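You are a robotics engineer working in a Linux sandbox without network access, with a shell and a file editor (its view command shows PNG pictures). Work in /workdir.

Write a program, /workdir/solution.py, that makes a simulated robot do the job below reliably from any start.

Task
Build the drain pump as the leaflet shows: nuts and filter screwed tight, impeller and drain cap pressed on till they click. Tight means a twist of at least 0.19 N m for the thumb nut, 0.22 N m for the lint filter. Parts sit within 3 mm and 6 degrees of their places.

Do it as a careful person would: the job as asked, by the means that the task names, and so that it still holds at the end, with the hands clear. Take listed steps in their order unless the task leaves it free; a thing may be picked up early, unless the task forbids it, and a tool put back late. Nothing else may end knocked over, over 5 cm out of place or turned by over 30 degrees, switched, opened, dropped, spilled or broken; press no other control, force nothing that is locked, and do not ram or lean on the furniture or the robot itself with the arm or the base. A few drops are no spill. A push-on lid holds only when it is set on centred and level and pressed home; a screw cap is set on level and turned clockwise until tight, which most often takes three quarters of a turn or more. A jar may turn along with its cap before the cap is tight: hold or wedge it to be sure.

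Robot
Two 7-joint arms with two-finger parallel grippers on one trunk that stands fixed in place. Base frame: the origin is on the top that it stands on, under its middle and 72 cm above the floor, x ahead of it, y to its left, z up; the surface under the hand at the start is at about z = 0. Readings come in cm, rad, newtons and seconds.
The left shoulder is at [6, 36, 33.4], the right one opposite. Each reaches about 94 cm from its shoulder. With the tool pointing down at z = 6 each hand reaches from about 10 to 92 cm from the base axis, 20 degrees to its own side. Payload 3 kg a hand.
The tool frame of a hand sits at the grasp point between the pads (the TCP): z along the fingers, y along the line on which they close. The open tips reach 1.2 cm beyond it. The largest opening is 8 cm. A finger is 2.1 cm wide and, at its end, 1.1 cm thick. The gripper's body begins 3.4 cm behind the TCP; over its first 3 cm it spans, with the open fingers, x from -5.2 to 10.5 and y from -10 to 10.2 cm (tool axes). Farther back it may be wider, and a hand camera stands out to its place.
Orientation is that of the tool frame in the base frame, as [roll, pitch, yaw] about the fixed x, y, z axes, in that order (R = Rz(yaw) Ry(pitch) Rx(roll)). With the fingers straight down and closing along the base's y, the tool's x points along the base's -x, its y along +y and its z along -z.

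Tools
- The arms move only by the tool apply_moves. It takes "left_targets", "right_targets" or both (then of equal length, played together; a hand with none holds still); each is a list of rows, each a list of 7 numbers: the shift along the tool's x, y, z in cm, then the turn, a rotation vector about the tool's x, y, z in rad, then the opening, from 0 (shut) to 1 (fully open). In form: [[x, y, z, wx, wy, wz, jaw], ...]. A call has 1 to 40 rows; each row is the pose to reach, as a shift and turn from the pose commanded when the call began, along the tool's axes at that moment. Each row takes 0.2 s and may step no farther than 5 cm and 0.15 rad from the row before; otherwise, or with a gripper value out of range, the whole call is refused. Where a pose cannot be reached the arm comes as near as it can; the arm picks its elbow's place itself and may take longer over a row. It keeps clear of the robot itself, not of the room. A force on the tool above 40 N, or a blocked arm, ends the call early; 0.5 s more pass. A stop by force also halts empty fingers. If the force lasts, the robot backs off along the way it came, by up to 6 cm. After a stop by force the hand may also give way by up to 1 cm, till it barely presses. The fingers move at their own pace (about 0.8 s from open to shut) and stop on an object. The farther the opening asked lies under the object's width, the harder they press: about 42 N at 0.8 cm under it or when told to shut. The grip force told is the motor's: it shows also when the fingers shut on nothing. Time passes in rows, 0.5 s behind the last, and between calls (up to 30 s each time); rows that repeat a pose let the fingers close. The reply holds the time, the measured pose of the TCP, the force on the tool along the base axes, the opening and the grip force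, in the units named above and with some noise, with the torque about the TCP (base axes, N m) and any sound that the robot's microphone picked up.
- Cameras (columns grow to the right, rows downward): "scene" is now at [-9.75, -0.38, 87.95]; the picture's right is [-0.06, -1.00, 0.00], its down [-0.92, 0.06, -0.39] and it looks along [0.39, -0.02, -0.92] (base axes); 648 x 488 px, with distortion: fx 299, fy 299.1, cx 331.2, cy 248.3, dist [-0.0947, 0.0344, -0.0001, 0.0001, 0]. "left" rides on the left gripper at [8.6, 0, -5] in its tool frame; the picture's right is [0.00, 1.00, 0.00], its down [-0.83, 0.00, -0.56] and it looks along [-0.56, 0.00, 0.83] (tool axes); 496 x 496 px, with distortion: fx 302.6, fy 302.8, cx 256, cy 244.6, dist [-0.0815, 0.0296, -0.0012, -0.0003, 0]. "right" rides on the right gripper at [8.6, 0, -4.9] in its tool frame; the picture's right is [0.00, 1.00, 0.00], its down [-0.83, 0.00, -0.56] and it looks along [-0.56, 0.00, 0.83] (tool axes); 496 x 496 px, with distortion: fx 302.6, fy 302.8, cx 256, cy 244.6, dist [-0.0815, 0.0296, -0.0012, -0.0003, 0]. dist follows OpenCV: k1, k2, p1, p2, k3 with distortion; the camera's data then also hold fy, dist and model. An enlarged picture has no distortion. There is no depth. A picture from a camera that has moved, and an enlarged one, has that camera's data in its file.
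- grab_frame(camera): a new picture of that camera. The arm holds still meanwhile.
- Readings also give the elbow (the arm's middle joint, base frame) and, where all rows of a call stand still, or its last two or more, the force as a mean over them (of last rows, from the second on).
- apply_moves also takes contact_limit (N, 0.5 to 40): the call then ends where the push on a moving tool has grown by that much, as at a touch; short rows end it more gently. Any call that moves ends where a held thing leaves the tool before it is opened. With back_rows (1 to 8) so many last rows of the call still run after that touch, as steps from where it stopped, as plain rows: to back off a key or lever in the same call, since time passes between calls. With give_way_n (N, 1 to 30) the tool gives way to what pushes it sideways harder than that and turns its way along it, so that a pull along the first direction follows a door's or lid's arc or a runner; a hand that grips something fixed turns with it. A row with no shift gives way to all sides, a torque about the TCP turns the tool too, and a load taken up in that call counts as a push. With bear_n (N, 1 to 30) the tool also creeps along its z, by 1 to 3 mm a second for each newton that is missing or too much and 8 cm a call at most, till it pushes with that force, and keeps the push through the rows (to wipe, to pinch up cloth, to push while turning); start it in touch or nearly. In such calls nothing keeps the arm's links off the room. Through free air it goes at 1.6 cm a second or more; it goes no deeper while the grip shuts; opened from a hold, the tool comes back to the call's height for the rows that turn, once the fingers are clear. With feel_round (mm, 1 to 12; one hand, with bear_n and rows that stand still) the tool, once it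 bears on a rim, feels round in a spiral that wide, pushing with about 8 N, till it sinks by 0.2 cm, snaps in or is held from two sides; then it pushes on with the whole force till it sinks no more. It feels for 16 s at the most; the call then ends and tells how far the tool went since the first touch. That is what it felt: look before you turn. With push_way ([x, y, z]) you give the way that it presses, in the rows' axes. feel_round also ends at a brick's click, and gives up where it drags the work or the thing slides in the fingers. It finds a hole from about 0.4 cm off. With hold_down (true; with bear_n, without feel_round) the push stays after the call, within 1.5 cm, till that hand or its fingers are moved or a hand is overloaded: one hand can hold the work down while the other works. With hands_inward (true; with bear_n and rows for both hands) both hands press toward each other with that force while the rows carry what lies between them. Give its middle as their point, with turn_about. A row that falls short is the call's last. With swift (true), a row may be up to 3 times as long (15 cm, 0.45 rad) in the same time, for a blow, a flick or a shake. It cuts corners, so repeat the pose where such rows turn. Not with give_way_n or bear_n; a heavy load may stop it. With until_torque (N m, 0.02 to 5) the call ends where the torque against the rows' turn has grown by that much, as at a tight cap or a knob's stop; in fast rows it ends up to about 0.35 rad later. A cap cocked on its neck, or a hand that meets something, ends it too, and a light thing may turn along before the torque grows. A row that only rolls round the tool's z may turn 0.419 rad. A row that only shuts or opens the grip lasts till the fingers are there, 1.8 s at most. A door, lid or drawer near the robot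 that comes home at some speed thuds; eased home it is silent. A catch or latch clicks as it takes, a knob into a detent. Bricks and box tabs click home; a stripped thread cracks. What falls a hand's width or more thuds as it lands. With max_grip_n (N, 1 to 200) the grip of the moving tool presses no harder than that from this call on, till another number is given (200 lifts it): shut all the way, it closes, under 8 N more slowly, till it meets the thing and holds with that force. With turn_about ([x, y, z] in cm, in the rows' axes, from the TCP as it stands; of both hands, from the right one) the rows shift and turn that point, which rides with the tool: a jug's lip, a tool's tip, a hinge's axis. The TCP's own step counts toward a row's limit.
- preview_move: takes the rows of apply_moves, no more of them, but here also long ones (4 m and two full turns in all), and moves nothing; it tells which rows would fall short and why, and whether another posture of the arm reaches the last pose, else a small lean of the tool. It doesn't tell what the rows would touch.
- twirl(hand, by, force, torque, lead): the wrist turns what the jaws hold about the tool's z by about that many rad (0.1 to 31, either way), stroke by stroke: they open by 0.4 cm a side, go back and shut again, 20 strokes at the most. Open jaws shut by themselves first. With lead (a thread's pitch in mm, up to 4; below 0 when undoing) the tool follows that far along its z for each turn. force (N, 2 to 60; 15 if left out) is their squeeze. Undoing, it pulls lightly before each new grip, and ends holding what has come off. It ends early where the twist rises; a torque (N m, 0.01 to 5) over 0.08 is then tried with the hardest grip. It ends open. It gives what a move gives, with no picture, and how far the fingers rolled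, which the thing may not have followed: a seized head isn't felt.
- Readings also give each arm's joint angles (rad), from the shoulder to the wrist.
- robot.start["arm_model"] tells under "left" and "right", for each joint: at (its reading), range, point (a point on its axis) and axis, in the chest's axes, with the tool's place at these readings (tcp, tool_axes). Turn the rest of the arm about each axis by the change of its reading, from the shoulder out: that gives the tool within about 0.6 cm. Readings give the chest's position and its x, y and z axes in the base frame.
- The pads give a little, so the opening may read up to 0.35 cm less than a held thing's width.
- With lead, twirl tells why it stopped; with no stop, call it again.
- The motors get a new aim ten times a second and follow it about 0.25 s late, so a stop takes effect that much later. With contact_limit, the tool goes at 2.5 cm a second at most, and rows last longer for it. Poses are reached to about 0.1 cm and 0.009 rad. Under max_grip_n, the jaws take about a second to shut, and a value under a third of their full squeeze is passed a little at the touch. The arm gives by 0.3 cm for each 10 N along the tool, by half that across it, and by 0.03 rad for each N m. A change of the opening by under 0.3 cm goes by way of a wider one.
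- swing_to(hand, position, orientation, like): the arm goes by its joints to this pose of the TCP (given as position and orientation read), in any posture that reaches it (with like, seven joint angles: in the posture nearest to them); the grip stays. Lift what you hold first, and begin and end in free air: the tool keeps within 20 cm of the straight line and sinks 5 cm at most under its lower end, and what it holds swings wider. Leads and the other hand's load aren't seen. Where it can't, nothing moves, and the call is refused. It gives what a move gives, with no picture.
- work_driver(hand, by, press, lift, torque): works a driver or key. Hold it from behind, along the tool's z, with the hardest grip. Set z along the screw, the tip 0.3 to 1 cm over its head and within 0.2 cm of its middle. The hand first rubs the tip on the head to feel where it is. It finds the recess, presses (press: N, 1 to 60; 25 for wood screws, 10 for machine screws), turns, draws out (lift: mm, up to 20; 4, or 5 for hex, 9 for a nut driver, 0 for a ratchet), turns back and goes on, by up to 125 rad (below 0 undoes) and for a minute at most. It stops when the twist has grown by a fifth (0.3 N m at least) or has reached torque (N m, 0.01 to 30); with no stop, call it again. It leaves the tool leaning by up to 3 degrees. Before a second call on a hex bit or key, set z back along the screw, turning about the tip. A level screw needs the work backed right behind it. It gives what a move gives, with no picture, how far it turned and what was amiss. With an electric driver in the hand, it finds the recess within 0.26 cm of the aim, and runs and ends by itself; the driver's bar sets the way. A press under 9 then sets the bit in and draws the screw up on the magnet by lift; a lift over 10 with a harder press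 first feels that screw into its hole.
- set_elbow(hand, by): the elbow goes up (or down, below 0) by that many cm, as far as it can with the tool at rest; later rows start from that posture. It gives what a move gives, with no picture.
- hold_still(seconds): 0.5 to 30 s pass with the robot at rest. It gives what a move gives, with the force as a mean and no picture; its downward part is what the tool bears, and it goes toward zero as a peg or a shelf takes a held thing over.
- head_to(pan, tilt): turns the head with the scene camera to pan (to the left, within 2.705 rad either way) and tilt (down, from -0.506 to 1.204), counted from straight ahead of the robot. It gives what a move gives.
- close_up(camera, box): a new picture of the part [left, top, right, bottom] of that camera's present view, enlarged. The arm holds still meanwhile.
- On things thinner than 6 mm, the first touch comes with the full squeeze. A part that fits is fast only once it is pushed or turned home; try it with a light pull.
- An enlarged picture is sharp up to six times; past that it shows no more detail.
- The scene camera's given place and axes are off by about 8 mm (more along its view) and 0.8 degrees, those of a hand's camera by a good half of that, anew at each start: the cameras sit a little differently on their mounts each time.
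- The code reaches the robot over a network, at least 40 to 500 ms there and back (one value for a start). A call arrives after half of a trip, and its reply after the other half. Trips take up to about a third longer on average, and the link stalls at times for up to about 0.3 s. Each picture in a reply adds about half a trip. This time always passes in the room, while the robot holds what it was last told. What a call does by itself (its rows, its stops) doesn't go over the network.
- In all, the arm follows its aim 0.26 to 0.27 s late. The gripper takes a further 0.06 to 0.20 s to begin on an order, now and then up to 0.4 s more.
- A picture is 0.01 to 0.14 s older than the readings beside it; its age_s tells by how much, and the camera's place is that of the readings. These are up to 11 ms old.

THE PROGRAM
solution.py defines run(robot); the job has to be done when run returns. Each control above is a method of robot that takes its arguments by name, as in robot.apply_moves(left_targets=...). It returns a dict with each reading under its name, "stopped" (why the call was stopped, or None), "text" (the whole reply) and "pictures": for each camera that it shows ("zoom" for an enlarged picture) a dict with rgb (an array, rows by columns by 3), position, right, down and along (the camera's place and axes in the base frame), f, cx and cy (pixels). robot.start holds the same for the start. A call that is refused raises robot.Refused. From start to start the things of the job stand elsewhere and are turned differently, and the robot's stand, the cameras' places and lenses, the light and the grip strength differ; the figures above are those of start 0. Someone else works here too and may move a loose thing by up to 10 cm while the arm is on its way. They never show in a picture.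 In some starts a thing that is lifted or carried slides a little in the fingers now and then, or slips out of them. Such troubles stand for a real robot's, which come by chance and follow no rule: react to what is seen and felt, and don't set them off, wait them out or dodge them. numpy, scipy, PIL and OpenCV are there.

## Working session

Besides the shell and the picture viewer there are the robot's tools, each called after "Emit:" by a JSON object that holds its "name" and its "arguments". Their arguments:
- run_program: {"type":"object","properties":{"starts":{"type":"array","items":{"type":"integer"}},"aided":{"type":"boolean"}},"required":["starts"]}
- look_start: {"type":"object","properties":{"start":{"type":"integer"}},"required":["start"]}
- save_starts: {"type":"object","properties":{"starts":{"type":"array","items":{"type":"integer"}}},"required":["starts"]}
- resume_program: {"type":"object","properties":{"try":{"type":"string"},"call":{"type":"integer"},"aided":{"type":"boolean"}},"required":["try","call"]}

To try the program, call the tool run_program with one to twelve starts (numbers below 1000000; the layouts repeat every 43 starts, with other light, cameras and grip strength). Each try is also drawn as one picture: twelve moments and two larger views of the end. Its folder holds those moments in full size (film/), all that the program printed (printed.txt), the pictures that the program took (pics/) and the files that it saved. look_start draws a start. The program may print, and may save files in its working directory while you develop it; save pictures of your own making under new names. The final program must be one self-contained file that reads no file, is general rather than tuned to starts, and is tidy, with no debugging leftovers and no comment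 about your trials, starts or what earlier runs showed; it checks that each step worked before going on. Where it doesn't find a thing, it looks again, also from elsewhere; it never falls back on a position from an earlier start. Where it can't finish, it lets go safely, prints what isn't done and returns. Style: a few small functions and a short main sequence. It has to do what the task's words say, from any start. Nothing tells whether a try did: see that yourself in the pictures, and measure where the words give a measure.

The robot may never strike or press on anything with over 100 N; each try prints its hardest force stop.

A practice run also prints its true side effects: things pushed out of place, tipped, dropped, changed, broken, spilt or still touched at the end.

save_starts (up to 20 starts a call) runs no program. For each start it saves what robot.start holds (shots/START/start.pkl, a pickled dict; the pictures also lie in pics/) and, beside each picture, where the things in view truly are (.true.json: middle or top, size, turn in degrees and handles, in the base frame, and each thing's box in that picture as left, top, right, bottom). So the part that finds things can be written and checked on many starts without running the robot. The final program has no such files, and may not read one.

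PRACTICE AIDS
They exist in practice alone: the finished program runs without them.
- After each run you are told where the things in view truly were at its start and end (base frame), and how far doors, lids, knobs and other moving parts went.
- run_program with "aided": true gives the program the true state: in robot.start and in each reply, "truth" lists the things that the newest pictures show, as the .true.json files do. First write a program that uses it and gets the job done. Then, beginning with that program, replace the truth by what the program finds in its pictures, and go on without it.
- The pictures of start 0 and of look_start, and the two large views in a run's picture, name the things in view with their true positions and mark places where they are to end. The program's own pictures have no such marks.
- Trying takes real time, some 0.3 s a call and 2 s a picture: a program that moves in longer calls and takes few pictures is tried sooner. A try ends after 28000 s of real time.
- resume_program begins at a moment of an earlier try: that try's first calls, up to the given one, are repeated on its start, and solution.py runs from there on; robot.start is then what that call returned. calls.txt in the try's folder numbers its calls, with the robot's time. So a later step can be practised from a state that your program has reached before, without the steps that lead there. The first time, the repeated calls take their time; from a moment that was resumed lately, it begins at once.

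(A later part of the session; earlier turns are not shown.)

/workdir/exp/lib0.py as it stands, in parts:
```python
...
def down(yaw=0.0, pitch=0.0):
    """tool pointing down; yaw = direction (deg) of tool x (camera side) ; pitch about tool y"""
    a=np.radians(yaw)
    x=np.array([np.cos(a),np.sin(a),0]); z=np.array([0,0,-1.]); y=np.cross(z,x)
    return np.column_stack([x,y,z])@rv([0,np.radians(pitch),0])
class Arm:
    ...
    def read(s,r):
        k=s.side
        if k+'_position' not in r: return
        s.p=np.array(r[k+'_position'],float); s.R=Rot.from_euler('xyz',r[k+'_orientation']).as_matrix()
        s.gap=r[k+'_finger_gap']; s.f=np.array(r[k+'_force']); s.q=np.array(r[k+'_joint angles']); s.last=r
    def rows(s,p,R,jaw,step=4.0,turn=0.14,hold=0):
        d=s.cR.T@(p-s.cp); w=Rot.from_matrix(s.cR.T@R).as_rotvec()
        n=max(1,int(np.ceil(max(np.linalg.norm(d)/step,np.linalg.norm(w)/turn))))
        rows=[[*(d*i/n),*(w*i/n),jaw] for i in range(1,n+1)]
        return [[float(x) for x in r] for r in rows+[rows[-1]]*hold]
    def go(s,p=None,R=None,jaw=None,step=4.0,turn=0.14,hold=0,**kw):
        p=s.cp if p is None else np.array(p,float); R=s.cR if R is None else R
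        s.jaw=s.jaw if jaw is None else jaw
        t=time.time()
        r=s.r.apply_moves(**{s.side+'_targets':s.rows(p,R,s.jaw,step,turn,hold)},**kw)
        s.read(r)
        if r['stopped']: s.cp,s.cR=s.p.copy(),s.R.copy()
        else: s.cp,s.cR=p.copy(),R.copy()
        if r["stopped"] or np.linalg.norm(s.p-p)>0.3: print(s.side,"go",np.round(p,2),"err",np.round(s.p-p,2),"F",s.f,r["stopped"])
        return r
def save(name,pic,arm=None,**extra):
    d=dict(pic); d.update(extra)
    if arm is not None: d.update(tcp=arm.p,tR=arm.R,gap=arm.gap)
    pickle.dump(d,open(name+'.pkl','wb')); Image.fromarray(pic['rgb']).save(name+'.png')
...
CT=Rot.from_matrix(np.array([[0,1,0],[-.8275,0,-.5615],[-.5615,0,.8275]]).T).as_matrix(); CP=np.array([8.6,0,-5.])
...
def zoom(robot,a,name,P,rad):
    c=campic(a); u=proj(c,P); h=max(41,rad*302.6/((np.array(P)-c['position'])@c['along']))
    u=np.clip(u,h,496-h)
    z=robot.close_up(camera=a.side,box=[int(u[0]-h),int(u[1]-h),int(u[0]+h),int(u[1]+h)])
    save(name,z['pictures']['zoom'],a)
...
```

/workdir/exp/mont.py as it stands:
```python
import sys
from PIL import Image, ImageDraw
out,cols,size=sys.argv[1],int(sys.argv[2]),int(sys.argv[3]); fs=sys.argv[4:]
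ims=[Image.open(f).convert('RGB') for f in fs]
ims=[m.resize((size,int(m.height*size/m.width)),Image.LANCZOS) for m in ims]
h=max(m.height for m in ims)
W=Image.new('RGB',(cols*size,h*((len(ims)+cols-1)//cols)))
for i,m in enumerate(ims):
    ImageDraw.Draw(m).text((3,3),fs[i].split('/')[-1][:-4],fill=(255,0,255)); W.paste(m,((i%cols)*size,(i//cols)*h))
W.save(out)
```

View /workdir/pics/m.png

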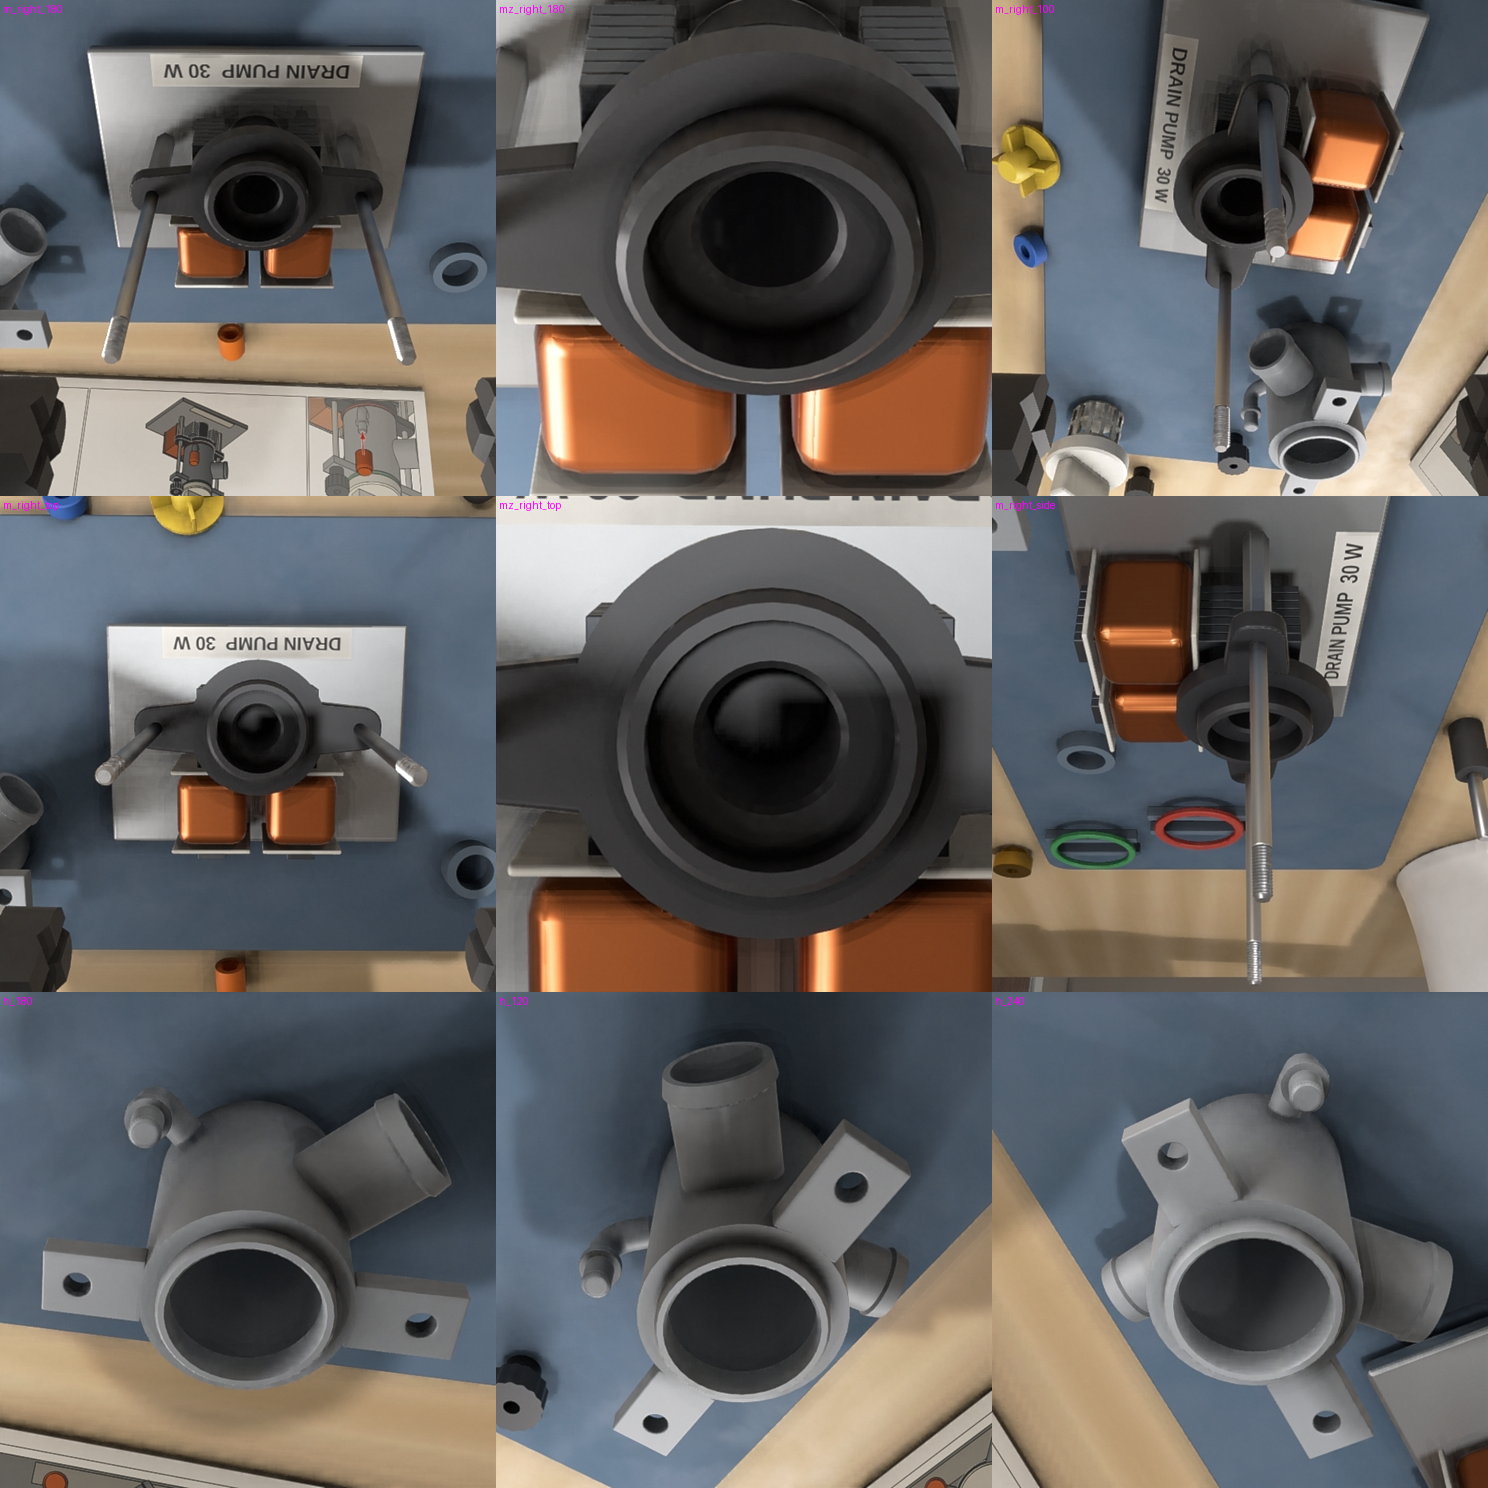

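```bash
cd /workdir; d=runs/006_start0; python3 exp/mont.py pics/m.png 4 372 $d/nut.png $d/fil.png $d/imp.png $d/seal.png $d/rot.png $d/red.png $d/bear.png $d/m_left_side.png; grep -n "pos" $d/calls.txt | head -3
```

```text
(no output)
```

View /workdir/pics/m.png

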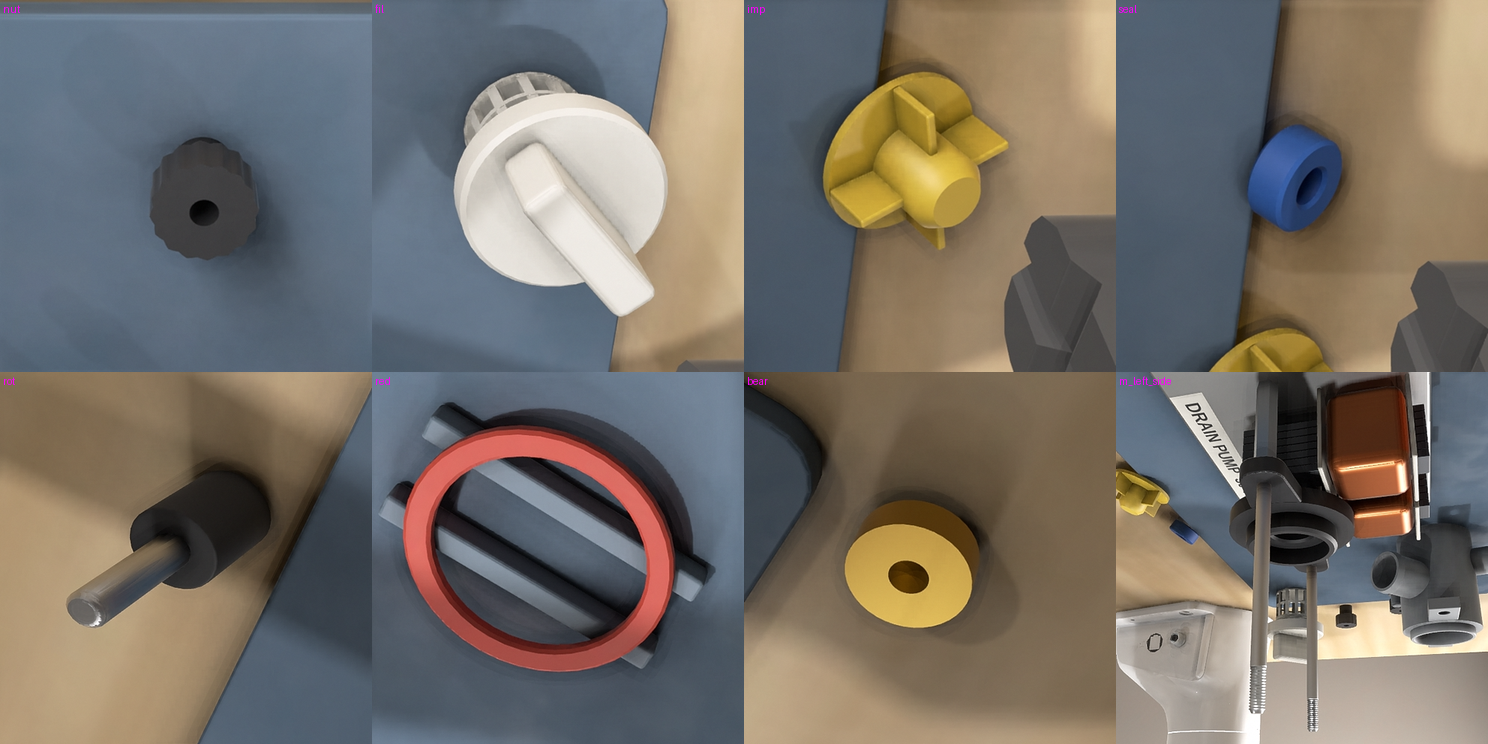

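```bash
cd /workdir
python3 - <<'E'
s=open('exp/lib0.py').read()
s=s.replace("if r['stopped']: s.cp","if r['stopped'] or np.linalg.norm(s.p-p)>0.35 or Rot.from_matrix(s.R@R.T).magnitude()>0.02: s.cp")
s+='''
def look(a,pos,target,up=(0,0,1.)):
    pos=np.array(pos,float); al=np.array(target)-pos; al/=np.linalg.norm(al)
    right=np.cross(up,al); right/=np.linalg.norm(right); dn=np.cross(al,right)
    Rt=np.column_stack([right,dn,al])@CT.T
    a.go(pos-Rt@CP,Rt,hold=1); a.go(hold=1)
def truth(r,name): return [(t['centre'],t['yaw'],t['tilt']) for t in r.get('truth',[]) if name in t['name']]
'''
open('exp/lib0.py','w').write(s)
E
cat > exp/e3.py <<'E'
def run(robot):
    L,R=Arm(robot,'left'),Arm(robot,'right')
    L.go([35,45,40],down(180)); R.go([35,-45,40],down(180))
    for P in ([19.1,-24,6],[14,-1.7,2],[30,-25,3]):
        r=robot.preview_move(right_targets=R.rows(np.array(P),down(180),1,step=100,turn=10)); print({k:v for k,v in r.items() if k in('text','stopped')})
    print(list(r))
    for j in (1,.5,.25,0):
        R.go(jaw=j,hold=5); print(R.gap)
        z=robot.close_up(camera='right',box=[40,190,470,490]); save(f'f_{j}',z['pictures']['zoom'],R)
    R.go(jaw=1)
    R.go([35,-8,36],down(180)); 
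    look(L,[35,12,36.5],[35,-8,36.5])
    R.go(None,down(180),jaw=.3,hold=4)
    zoom(robot,L,'pad_side',R.p+[0,0,2],7)
    R.go(None,down(90)); zoom(robot,L,'pad_edge',R.p,2.5)
    R.go(None,down(150),jaw=1,hold=4); zoom(robot,L,'pad_face',R.p+R.R@[0,-4,0],2.5)
    zoom(robot,L,'pad_face2',R.p+R.R@[0,4,0],2.5)
E
cat exp/lib0.py exp/e3.py > solution.py
```

```text
(no output)
```

Emit:
{"name": "run_program", "arguments": {"starts": [0]}}

```text
start 0: the program ran to its end; ended at 35 s after 24 calls; force stops 0; side effects: none; picture: runs/007_start0/film.png
truly, at the start (base frame, cm): magnet rotor middle [13.2, 13.9, 3.5], turned 20.0 degrees; brass bearing middle [42.6, 31.7, 0.8], turned -57.0 degrees; shaft seal middle [14.2, -8.1, 1.0], turned -148.0 degrees; red housing seal middle [28.5, 23.5, 2.0], turned -90.0 degrees; pump housing middle [33.2, -14.0, 5.1], turned -90.0 degrees; green filter seal middle [35.9, 27.0, 2.0], turned -90.0 degrees; thumb nut middle [29.9, -25.1, 2.2], turned -75.0 degrees; thumb nut middle [23.1, -32.9, 1.2], turned -40.0 degrees; impeller middle [14.0, -1.7, 1.6], turned -77.0 degrees; lint filter middle [19.1, -24.0, 4.6], turned -49.0 degrees; drain cap middle [42.0, 0.6, 0.9], turned 94.0 degrees; pump leaflet middle [56.1, -6.4, 13.3], turned -93.0 degrees; pump motor middle [26.7, 2.0, 8.7], turned -90.0 degrees
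truly, at the end (base frame, cm): magnet rotor middle [13.2, 13.9, 3.5], turned 20.0 degrees; brass bearing middle [42.6, 31.7, 0.8], turned -57.0 degrees; shaft seal middle [14.2, -8.1, 1.0], turned -148.0 degrees; red housing seal middle [28.5, 23.5, 2.0], turned -90.0 degrees; pump housing middle [33.2, -14.0, 5.1], turned -90.0 degrees; green filter seal middle [35.9, 27.0, 2.0], turned -90.0 degrees; thumb nut middle [29.9, -25.1, 2.2], turned -75.0 degrees; thumb nut middle [23.1, -32.9, 1.2], turned -40.0 degrees; impeller middle [14.0, -1.7, 1.6], turned -77.0 degrees; lint filter middle [19.1, -24.0, 4.6], turned -49.0 degrees; drain cap middle [42.0, 0.6, 0.9], turned 94.0 degrees; pump leaflet middle [56.1, -6.4, 13.3], turned -93.0 degrees; pump motor middle [26.7, 2.0, 8.7], turned -90.0 degrees; blue work board middle [27.5, 2.0, 1.0], turned -90.0 degrees
{'stopped': None, 'text': "right hand would fall short: row 1 (row 1: the arm would meet the robot's body; short by 25.4 cm and 0.0 rad; no clear posture reaches the last pose from here; it does with the tool turned by [-0.262, 0.0, 0.0] rad about the base axes)"}
{'stopped': None, 'text': "right hand would fall short: row 1 (row 1: the arm would meet the robot's body; short by 37.1 cm and 0.0 rad; no clear posture reaches the last pose from here; it does with the tool turned by [-0.192, 0.192, 0.0] rad about the base axes)"}
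{'stopped': None, 'text': "right hand would fall short: row 1 (row 1: the arm would meet the robot's body; short by 18.7 cm and 0.0 rad; another posture of the arm reaches the last pose)"}
['stopped', 'text', 'right hand would fall short', 'pictures']
7.99
4.0
2.01
0.01
right go [35. -8. 36.] err [ 0.53 -0.42 -0.05] F [ 18.5 -11.   -2.2] None
```

```bash
cd /workdir; d=runs/007_start0; python3 exp/mont.py pics/m.png 4 372 $d/f_1.png $d/f_0.5.png $d/f_0.25.png $d/f_0.png $d/pad_side.png $d/pad_edge.png $d/pad_face.png $d/pad_face2.png
```

```text
(no output)
```

View /workdir/pics/m.png

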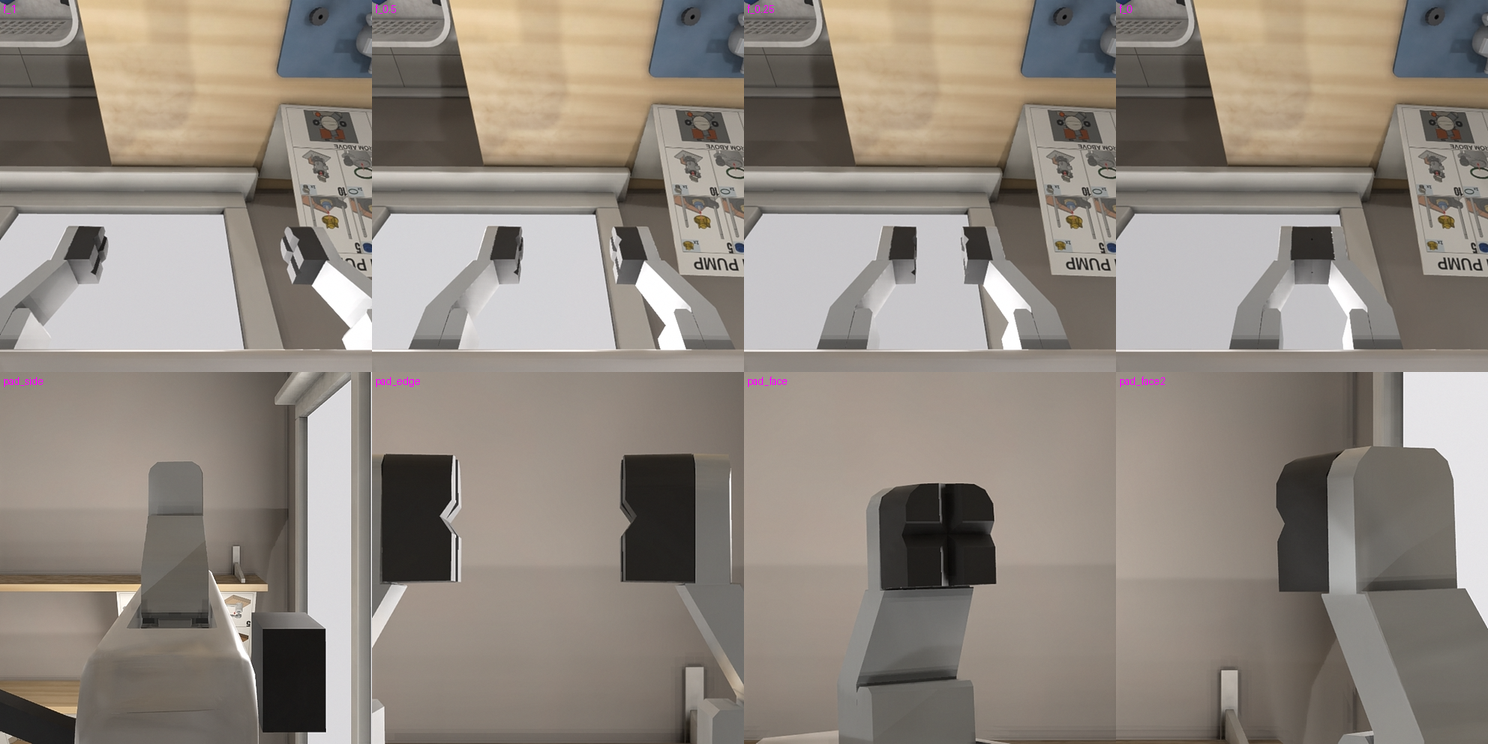

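```bash
cd /workdir
cat > exp/meas.py <<'E'
"""dev-only: parametric multi-view edge fitting, to measure geometry"""
import numpy as np, cv2, pickle
from scipy.spatial.transform import Rotation as Rot
from scipy.ndimage import map_coordinates
def rv(v): return Rot.from_rotvec(v).as_matrix()
def load(f):
    d=pickle.load(open(f,'rb')); d['name']=f.split('/')[-1][:-4]
    d['img']=cv2.GaussianBlur(np.sqrt(d['rgb'].astype(np.float32)+4)*16,(0,0),0.9); return d
def cam(v,corr=np.zeros(6)):
    R=np.column_stack([v['right'],v['down'],v['along']]); R=Rot.from_matrix(R).as_matrix()
    return v['position']+R@corr[:3], R@rv(corr[3:])
def proj(v,c,P):
    q=(P-c[0])@c[1]; return q[:,:2]/q[:,2:]*v['f']+[v['cx'],v['cy']]
def ray(v,c,uv):
    d=c[1]@np.array([(uv[0]-v['cx'])/v['f'],(uv[1]-v['cy'])/v['f'],1]); return d/np.linalg.norm(d)
def tri(items):
    A=np.zeros((3,3));b=np.zeros(3)
    for v,c,uv in items:
        d=ray(v,c,uv);M=np.eye(3)-np.outer(d,d);A+=M;b+=M@c[0]
    return np.linalg.solve(A,b)
# solid: ('rev',R,t,profile[,skip]) or ('box',R,t,half)
def solid_edges(s,eye,n=48):
    R,t=s[1],np.asarray(s[2],float); e=(eye-t)@R; P=[];T=[]
    if s[0]=='rev':
        pr=np.asarray(s[3],float); a=np.arange(n)*2*np.pi/n; c,sn=np.cos(a),np.sin(a)
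        for i,(r,z) in enumerate(pr):
            if r>1e-6 and not(len(s)>4 and i in s[4]): P.append(np.c_[r*c,r*sn,np.full(n,z)]);T.append(np.c_[-sn,c,0*c])
        rho,ph=np.hypot(*e[:2]),np.arctan2(e[1],e[0])
        for (r0,z0),(r1,z1) in zip(pr,np.roll(pr,-1,0)):
            if z1-z0>0.25 and r0>1e-6:
                k=(r0+(r1-r0)*(e[2]-z0)/(z1-z0))/max(rho,1e-6); u=np.linspace(.1,.9,10)
                for sg in(1,-1):
                    b=ph+sg*np.arccos(np.clip(k,-1,1)); r=r0+(r1-r0)*u
                    P.append(np.c_[r*np.cos(b),r*np.sin(b),z0+(z1-z0)*u]); T.append(np.tile([(r1-r0)*np.cos(b),(r1-r0)*np.sin(b),z1-z0],(10,1)))
    else:
        h=np.asarray(s[3],float);u=np.linspace(-.85,.85,10)
        for ax in range(3):
            for s1 in(1,-1):
                for s2 in(1,-1):
                    q=np.zeros((10,3));q[:,ax]=u;q[:,(ax+1)%3]=s1;q[:,(ax+2)%3]=s2;P.append(q*h);T.append(np.tile(np.eye(3)[ax],(10,1)))
    P=np.vstack(P)@R.T+t;T=np.vstack(T)@R.T
    return P,T/np.linalg.norm(T,axis=1,keepdims=True)
def inside(s,Q,eps=0.012):
    q=(Q-s[2])@s[1]
    if s[0]=='box': return (np.abs(q)<np.asarray(s[3])-eps).all(-1)
    pr=np.asarray(s[3],float); g=0.01; z0=pr[:,1].min()-.1
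    m=np.zeros((int((pr[:,1].max()+.1-z0)/g)+1,2*int((pr[:,0].max()+.1)/g)+1),np.uint8); w=m.shape[1]//2
    for sg in(1,-1): cv2.fillPoly(m,[np.round(np.c_[w+sg*pr[:,0]/g,(pr[:,1]-z0)/g]).astype(np.int32)],1)
    m=cv2.erode(m,np.ones((5,5)))
    return m[np.clip(np.round((q[...,2]-z0)/g).astype(int),0,m.shape[0]-1),np.clip(w+np.round(np.hypot(q[...,0],q[...,1])/g).astype(int),0,m.shape[1]-1)]>0
def visible(solids,P,eye):
    d=eye-P;d/=np.linalg.norm(d,axis=1,keepdims=True)
    Q=P[:,None]+d[:,None]*np.r_[np.arange(.04,1,.04),np.arange(1,9,.12)][None,:,None]
    return ~np.any([inside(s,Q).any(1) for s in solids],0)
def edges(solids,eye):
    E=[solid_edges(s,eye) for s in solids]; return np.vstack([e[0] for e in E]),np.vstack([e[1] for e in E])
def search(img,uv,n,rng):
    s=np.arange(-rng-1,rng+1.01,.5); t=np.c_[n[:,1],-n[:,0]]; prof=0
    for o in(-2,0,2):
        X=uv[:,None]+n[:,None]*s[None,:,None]+t[:,None]*o
        prof=prof+np.stack([map_coordinates(img[...,c],[X[...,1],X[...,0]],order=1,mode='nearest') for c in range(3)],-1)/3
    g=np.linalg.norm(prof[:,2:]-prof[:,:-2],axis=2); s=s[1:-1]
    pk=(g[:,1:-1]>=g[:,2:])&(g[:,1:-1]>g[:,:-2])
    sc=np.where(pk,np.minimum(g[:,1:-1],12)*np.exp(-.5*(s[1:-1]/(.7*rng))**2),0); i=sc.argmax(1)+1; k=np.arange(len(uv))
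    a,b,c=g[k,i-1],g[k,i],g[k,i+1]
    return s[i]+.25*(a-c)/np.minimum(a-2*b+c,-1e-6), np.where(sc.max(1)>0,b,0)
def fit(par,free,views,model,sched=(12,8,5,3,2,2),gmin=2.5,quiet=False):
    par=dict(par)
    def cams(p): return [cam(v,np.array([p.get(v.get('side','c')+str(i),0) for i in range(6)])) for v in views]
    for rng in sched:
        obs=[]
        for v,c in zip(views,cams(par)):
            S=model(par,v);P,T=edges(S,c[0]);uv=proj(v,c,P);t=proj(v,c,P+T*.01)-uv;t/=np.linalg.norm(t,axis=1,keepdims=True)+1e-12;n=np.c_[-t[:,1],t[:,0]]
            h,w=v['img'].shape[:2]
            ok=np.flatnonzero(visible(S+v.get('occ',[]),P,c[0])&(uv>3).all(1)&(uv<[w-4,h-4]).all(1))
            d,g=search(v['img'],uv[ok],n[ok],rng*v.get('k',1)); m=g>gmin; ok=ok[m]
            obs.append((ok,n[ok],uv[ok]+n[ok]*d[m,None],np.minimum(g[m],8)/8))
        def res(p):
            return np.concatenate([((proj(v,c,edges(model(p,v),c[0])[0][o[0]])-o[2])*o[1]).sum(1) for v,c,o in zip(views,cams(p),obs)])
        w0=np.concatenate([o[3] for o in obs]); r=res(par)
        J=np.array([(res({**par,k:par.get(k,0)+1e-4})-r)/1e-4 for k in free]).T; dx=np.zeros(len(free))
        for it in range(8):
            rr=r+J@dx; w=w0/(1+(rr/(rng/5))**2)
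            H=J.T@(J*w[:,None])+np.eye(len(free))*3; dx=-np.linalg.solve(H,J.T@(w*r))
        for k,d in zip(free,dx): par[k]=par.get(k,0)+d
    sd=np.sqrt(np.diag(np.linalg.inv(H)))*.5
    if not quiet: print('n',len(r),'med',np.round(np.median(np.abs(rr)),2),' '.join(f'{k}={par[k]:.{4 if k[-1] in "345" and len(k)==2 else 3}f}'+('?' if s>.02 else '') for k,s in zip(free,sd)))
    return par
def draw(par,views,model,out,cols=3,size=496):
    ims=[]
    for v in views:
        c=cam(v,np.array([par.get(v.get('side','c')+str(i),0) for i in range(6)]));S=model(par,v)
        P,T=edges(S,c[0]);P=P[visible(S+v.get('occ',[]),P,c[0])];k=size/v['rgb'].shape[1]
        im=cv2.resize((255*(v['rgb']/255.)**.7).astype(np.uint8),None,fx=k,fy=k,interpolation=cv2.INTER_CUBIC)[:size]
        im=np.vstack([im,np.zeros((size-len(im),size,3),np.uint8)])
        for u in (proj(v,c,P)+.5)*k-.5: cv2.circle(im,tuple(np.round(np.clip(u,-9e3,9e3)*16).astype(int).tolist()),12,(0,255,0),-1,cv2.LINE_AA,4)
        cv2.putText(im,v['name'],(3,14),0,.45,(255,0,255));ims.append(im)
    while len(ims)%cols: ims.append(ims[0]*0)
    cv2.imwrite(out,np.vstack([np.hstack(ims[i:i+cols]) for i in range(0,len(ims),cols)])[...,::-1])
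E
cat > exp/m_motor.py <<'E'
import sys; sys.path.insert(0,'exp')
from meas import *
d='runs/006_start0/'
V={n:load(d+n+'.pkl') for n in ['m_right_180','m_right_100','m_right_top','m_right_side','mz_right_top','mz_right_180']}
for n,v in V.items():
    Rc=np.column_stack([v['right'],v['down'],v['along']]); print(n,v['f'],v['cx'],v['cy'],np.round(v['tR'].T@(v['position']-v['tcp']),3),np.round(Rot.from_matrix(v['tR'].T@Rc).as_rotvec(),4))
def T(**k): return np.round(tri([(V[n],cam(V[n]),uv) for n,uv in k.items()]),2)
print('rodL',T(m_right_180=(407,358),m_right_100=(286,253),m_right_top=(417,279)))
print('rodR',T(m_right_180=(111,357),m_right_100=(229,447),m_right_top=(103,279)))
print('spigot',T(mz_right_180=(272,265),mz_right_top=(271,248)))
print('bore',T(mz_right_180=(273,228),mz_right_top=(274,241)))
print('flange',T(mz_right_180=(272,222),mz_right_top=(274,237)))
print('rodbase',T(m_right_180=(362,194),m_right_top=(360,231)))
E
python3 exp/m_motor.py
```

```text
m_right_180 571.9 247.7 200.8 [ 8.550e+00  6.000e-03 -4.963e+00] [-0.4669 -0.4696  1.521 ]
m_right_100 571.9 245.8 197.9 [ 8.52   0.021 -4.963] [-0.4673 -0.4693  1.5225]
m_right_top 562.6 250.7 237.8 [ 8.555 -0.029 -4.983] [-0.4663 -0.4684  1.522 ]
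m_right_side 806.6 246.4 225.9 [ 8.553 -0.025 -4.972] [-0.4672 -0.4678  1.5216]
mz_right_top 1698.3 253.5 256.7 [ 8.555 -0.029 -4.983] [-0.4663 -0.4683  1.522 ]
mz_right_180 1681.8 247.9 248.1 [ 8.550e+00  6.000e-03 -4.963e+00] [-0.4669 -0.4696  1.521 ]
rodL [25.64  6.52 16.14]
rodR [25.65 -2.11 16.03]
spigot [25.61  2.24  8.11]
bore [25.67  2.28  7.09]
flange [25.63  2.27  7.  ]
rodbase [25.59  6.7   7.21]
```

```bash
cd /workdir; cat > exp/m_motor.py <<'E'
import sys; sys.path.insert(0,'exp')
from meas import *
d='runs/006_start0/'
V=[]
for s,ys in (('right',[180,135,100,225,270,'top']),('left',[180,225,260,135,90,'top'])):
    for y in ys:
        for k in('m','mz'):
            v=load(d+f'{k}_{s}_{y}.pkl'); v['side']=s[0].upper(); v['k']=1 if k=='mz' else .6; V.append(v)
for s in('right','left'):
    v=load(d+f'm_{s}_side.pkl'); v['side']=s[0].upper(); v['k']=.6;V.append(v)
I=np.eye(3)
def model(p,v):
    g=type('G',(),p); R=rv([0,0,p['yaw']]); o=np.array([g.X+p.get(v['side']+'dx',0),g.Y+p.get(v['side']+'dy',0),p.get(v['side']+'dz',0)])
    S=[('rev',R,o,[(g.rb,4),(g.rb+.4,4),(g.rb+.4,g.zf0),(g.rf,g.zf0),(g.rf,g.zf),(g.rs,g.zf),(g.rs,g.zs1),(g.rs2,g.zs),(g.ri,g.zs),(g.ri,g.zi),(g.rb2,g.zi),(g.rb,g.zb)],(0,1,2))]
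    for s in(1,-1): S.append(('rev',R,o+R@[0,s*g.ry,0],[(0,g.zf),(g.rr,g.zf),(g.rr,g.zt-.15),(g.rr-.1,g.zt),(0,g.zt)]))
    S.append(('box',R,o+R@[g.px,0,1+g.ph/2],[g.pw,g.pl,g.ph/2]))
    return S
p=dict(X=25.65,Y=2.2,yaw=0,rb=.98,rb2=1.1,zb=6.9,zi=7.05,ri=1.72,zs=8.1,rs2=1.94,rs=2.12,zs1=7.8,zf=7.1,rf=2.8,zf0=6.4,ry=4.35,rr=.3,zt=16.2,px=1,pw=6,pl=8,ph=.6)
if __name__=='__main__':
  R=[v for v in V if v['side']=='R']
  draw(p,[R[i] for i in(0,1,4,5,10,11)],model,'pics/m.png')
E
python3 exp/m_motor.py
```

```text
(no output)
```

View /workdir/pics/m.png

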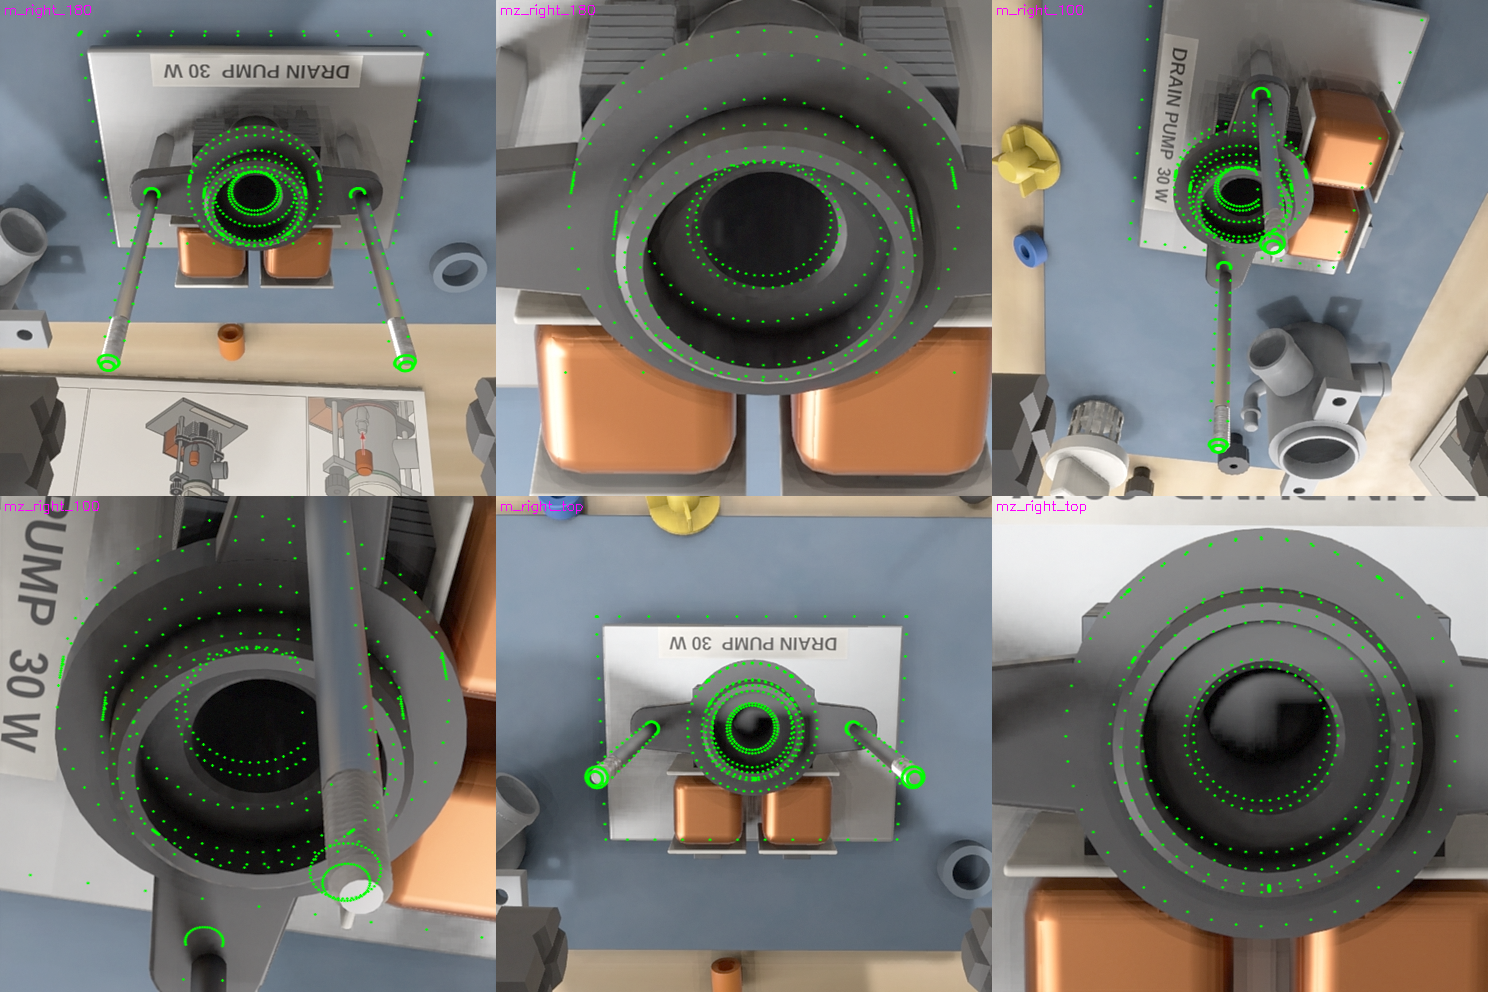

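```bash
cd /workdir; cat > exp/m_motor2.py <<'E'
from m_motor import *
p.update(pw=5.75,pl=7.7)
C=[s+str(i) for s in'RL' for i in range(6)]
G='rb rb2 zb zi ri zs rs2 rs zs1 zf rf zf0 ry rr zt px pw pl ph yaw'.split()
R=[v for v in V if v['side']=='R']
p=fit(p,['X','Y']+C[:6]+['zs','zf','zt','rf','ry','pw','pl','ph','zi','zb'],R,model,(14,12,10,8,6))
p=fit(p,['X','Y']+C[:6]+G,R,model,(6,5,4,3,2,2))
L=[v for v in V if v['side']=='L']
p=fit(p,C[6:],L,model,(30,25,20,14,10,8,6,4))
p=fit(p,C[6:]+['Ldx','Ldy','Ldz'],L,model,(4,3,2,2))
p=fit(p,['X','Y']+C+G+['Ldx','Ldy','Ldz'],V,model,(3,2,2))
pickle.dump(p,open('exp/p_motor.pkl','wb'))
draw(p,[V[i] for i in(0,1,5,11,13,25)],model,'pics/m.png')
E
time python3 exp/m_motor2.py
```

```text
n 6358 med 1.31 X=25.568 Y=2.096 R0=-0.165 R1=-0.086 R2=0.332 R3=0.0005 R4=-0.0005 R5=-0.0066 zs=8.074 zf=7.262 zt=15.920 rf=2.900 ry=4.298 pw=5.494 pl=7.385 ph=1.288 zi=6.898 zb=7.123
n 6259 med 0.32 X=25.502 Y=1.973 R0=-0.445 R1=-0.216 R2=-1.126? R3=-0.0029 R4=0.0056 R5=-0.0068 rb=1.036 rb2=1.129 zb=7.121 zi=6.967 ri=1.832 zs=8.130 rs2=2.085 rs=2.239 zs1=7.986 zf=7.242 rf=3.077 zf0=6.427 ry=4.585 rr=0.295 zt=16.323 px=1.254 pw=5.903 pl=7.936 ph=0.974 yaw=0.002
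n 5771 med 1.05 L0=-0.095 L1=0.124 L2=0.418 L3=0.0012 L4=0.0172 L5=-0.0091
n 5877 med 0.43 L0=0.236 L1=0.162 L2=0.582 L3=0.0037 L4=0.0067 L5=-0.0068 Ldx=0.010 Ldy=0.105 Ldz=-0.040
n 12401 med 0.34 X=25.500 Y=1.973 R0=-0.439 R1=-0.224 R2=-1.320 R3=-0.0031 R4=0.0052 R5=-0.0062 L0=0.369 L1=0.158 L2=0.398 L3=0.0035 L4=0.0011 L5=-0.0043 rb=1.046 rb2=1.143 zb=7.116 zi=6.956 ri=1.848 zs=8.135 rs2=2.102 rs=2.256 zs1=7.990 zf=7.242 rf=3.103 zf0=6.425 ry=4.620 rr=0.296 zt=16.387 px=1.244 pw=5.924 pl=7.990 ph=1.013 yaw=0.001 Ldx=0.009 Ldy=0.106 Ldz=-0.040
real	0m37.294s
user	0m36.354s
sys	0m1.824s
```

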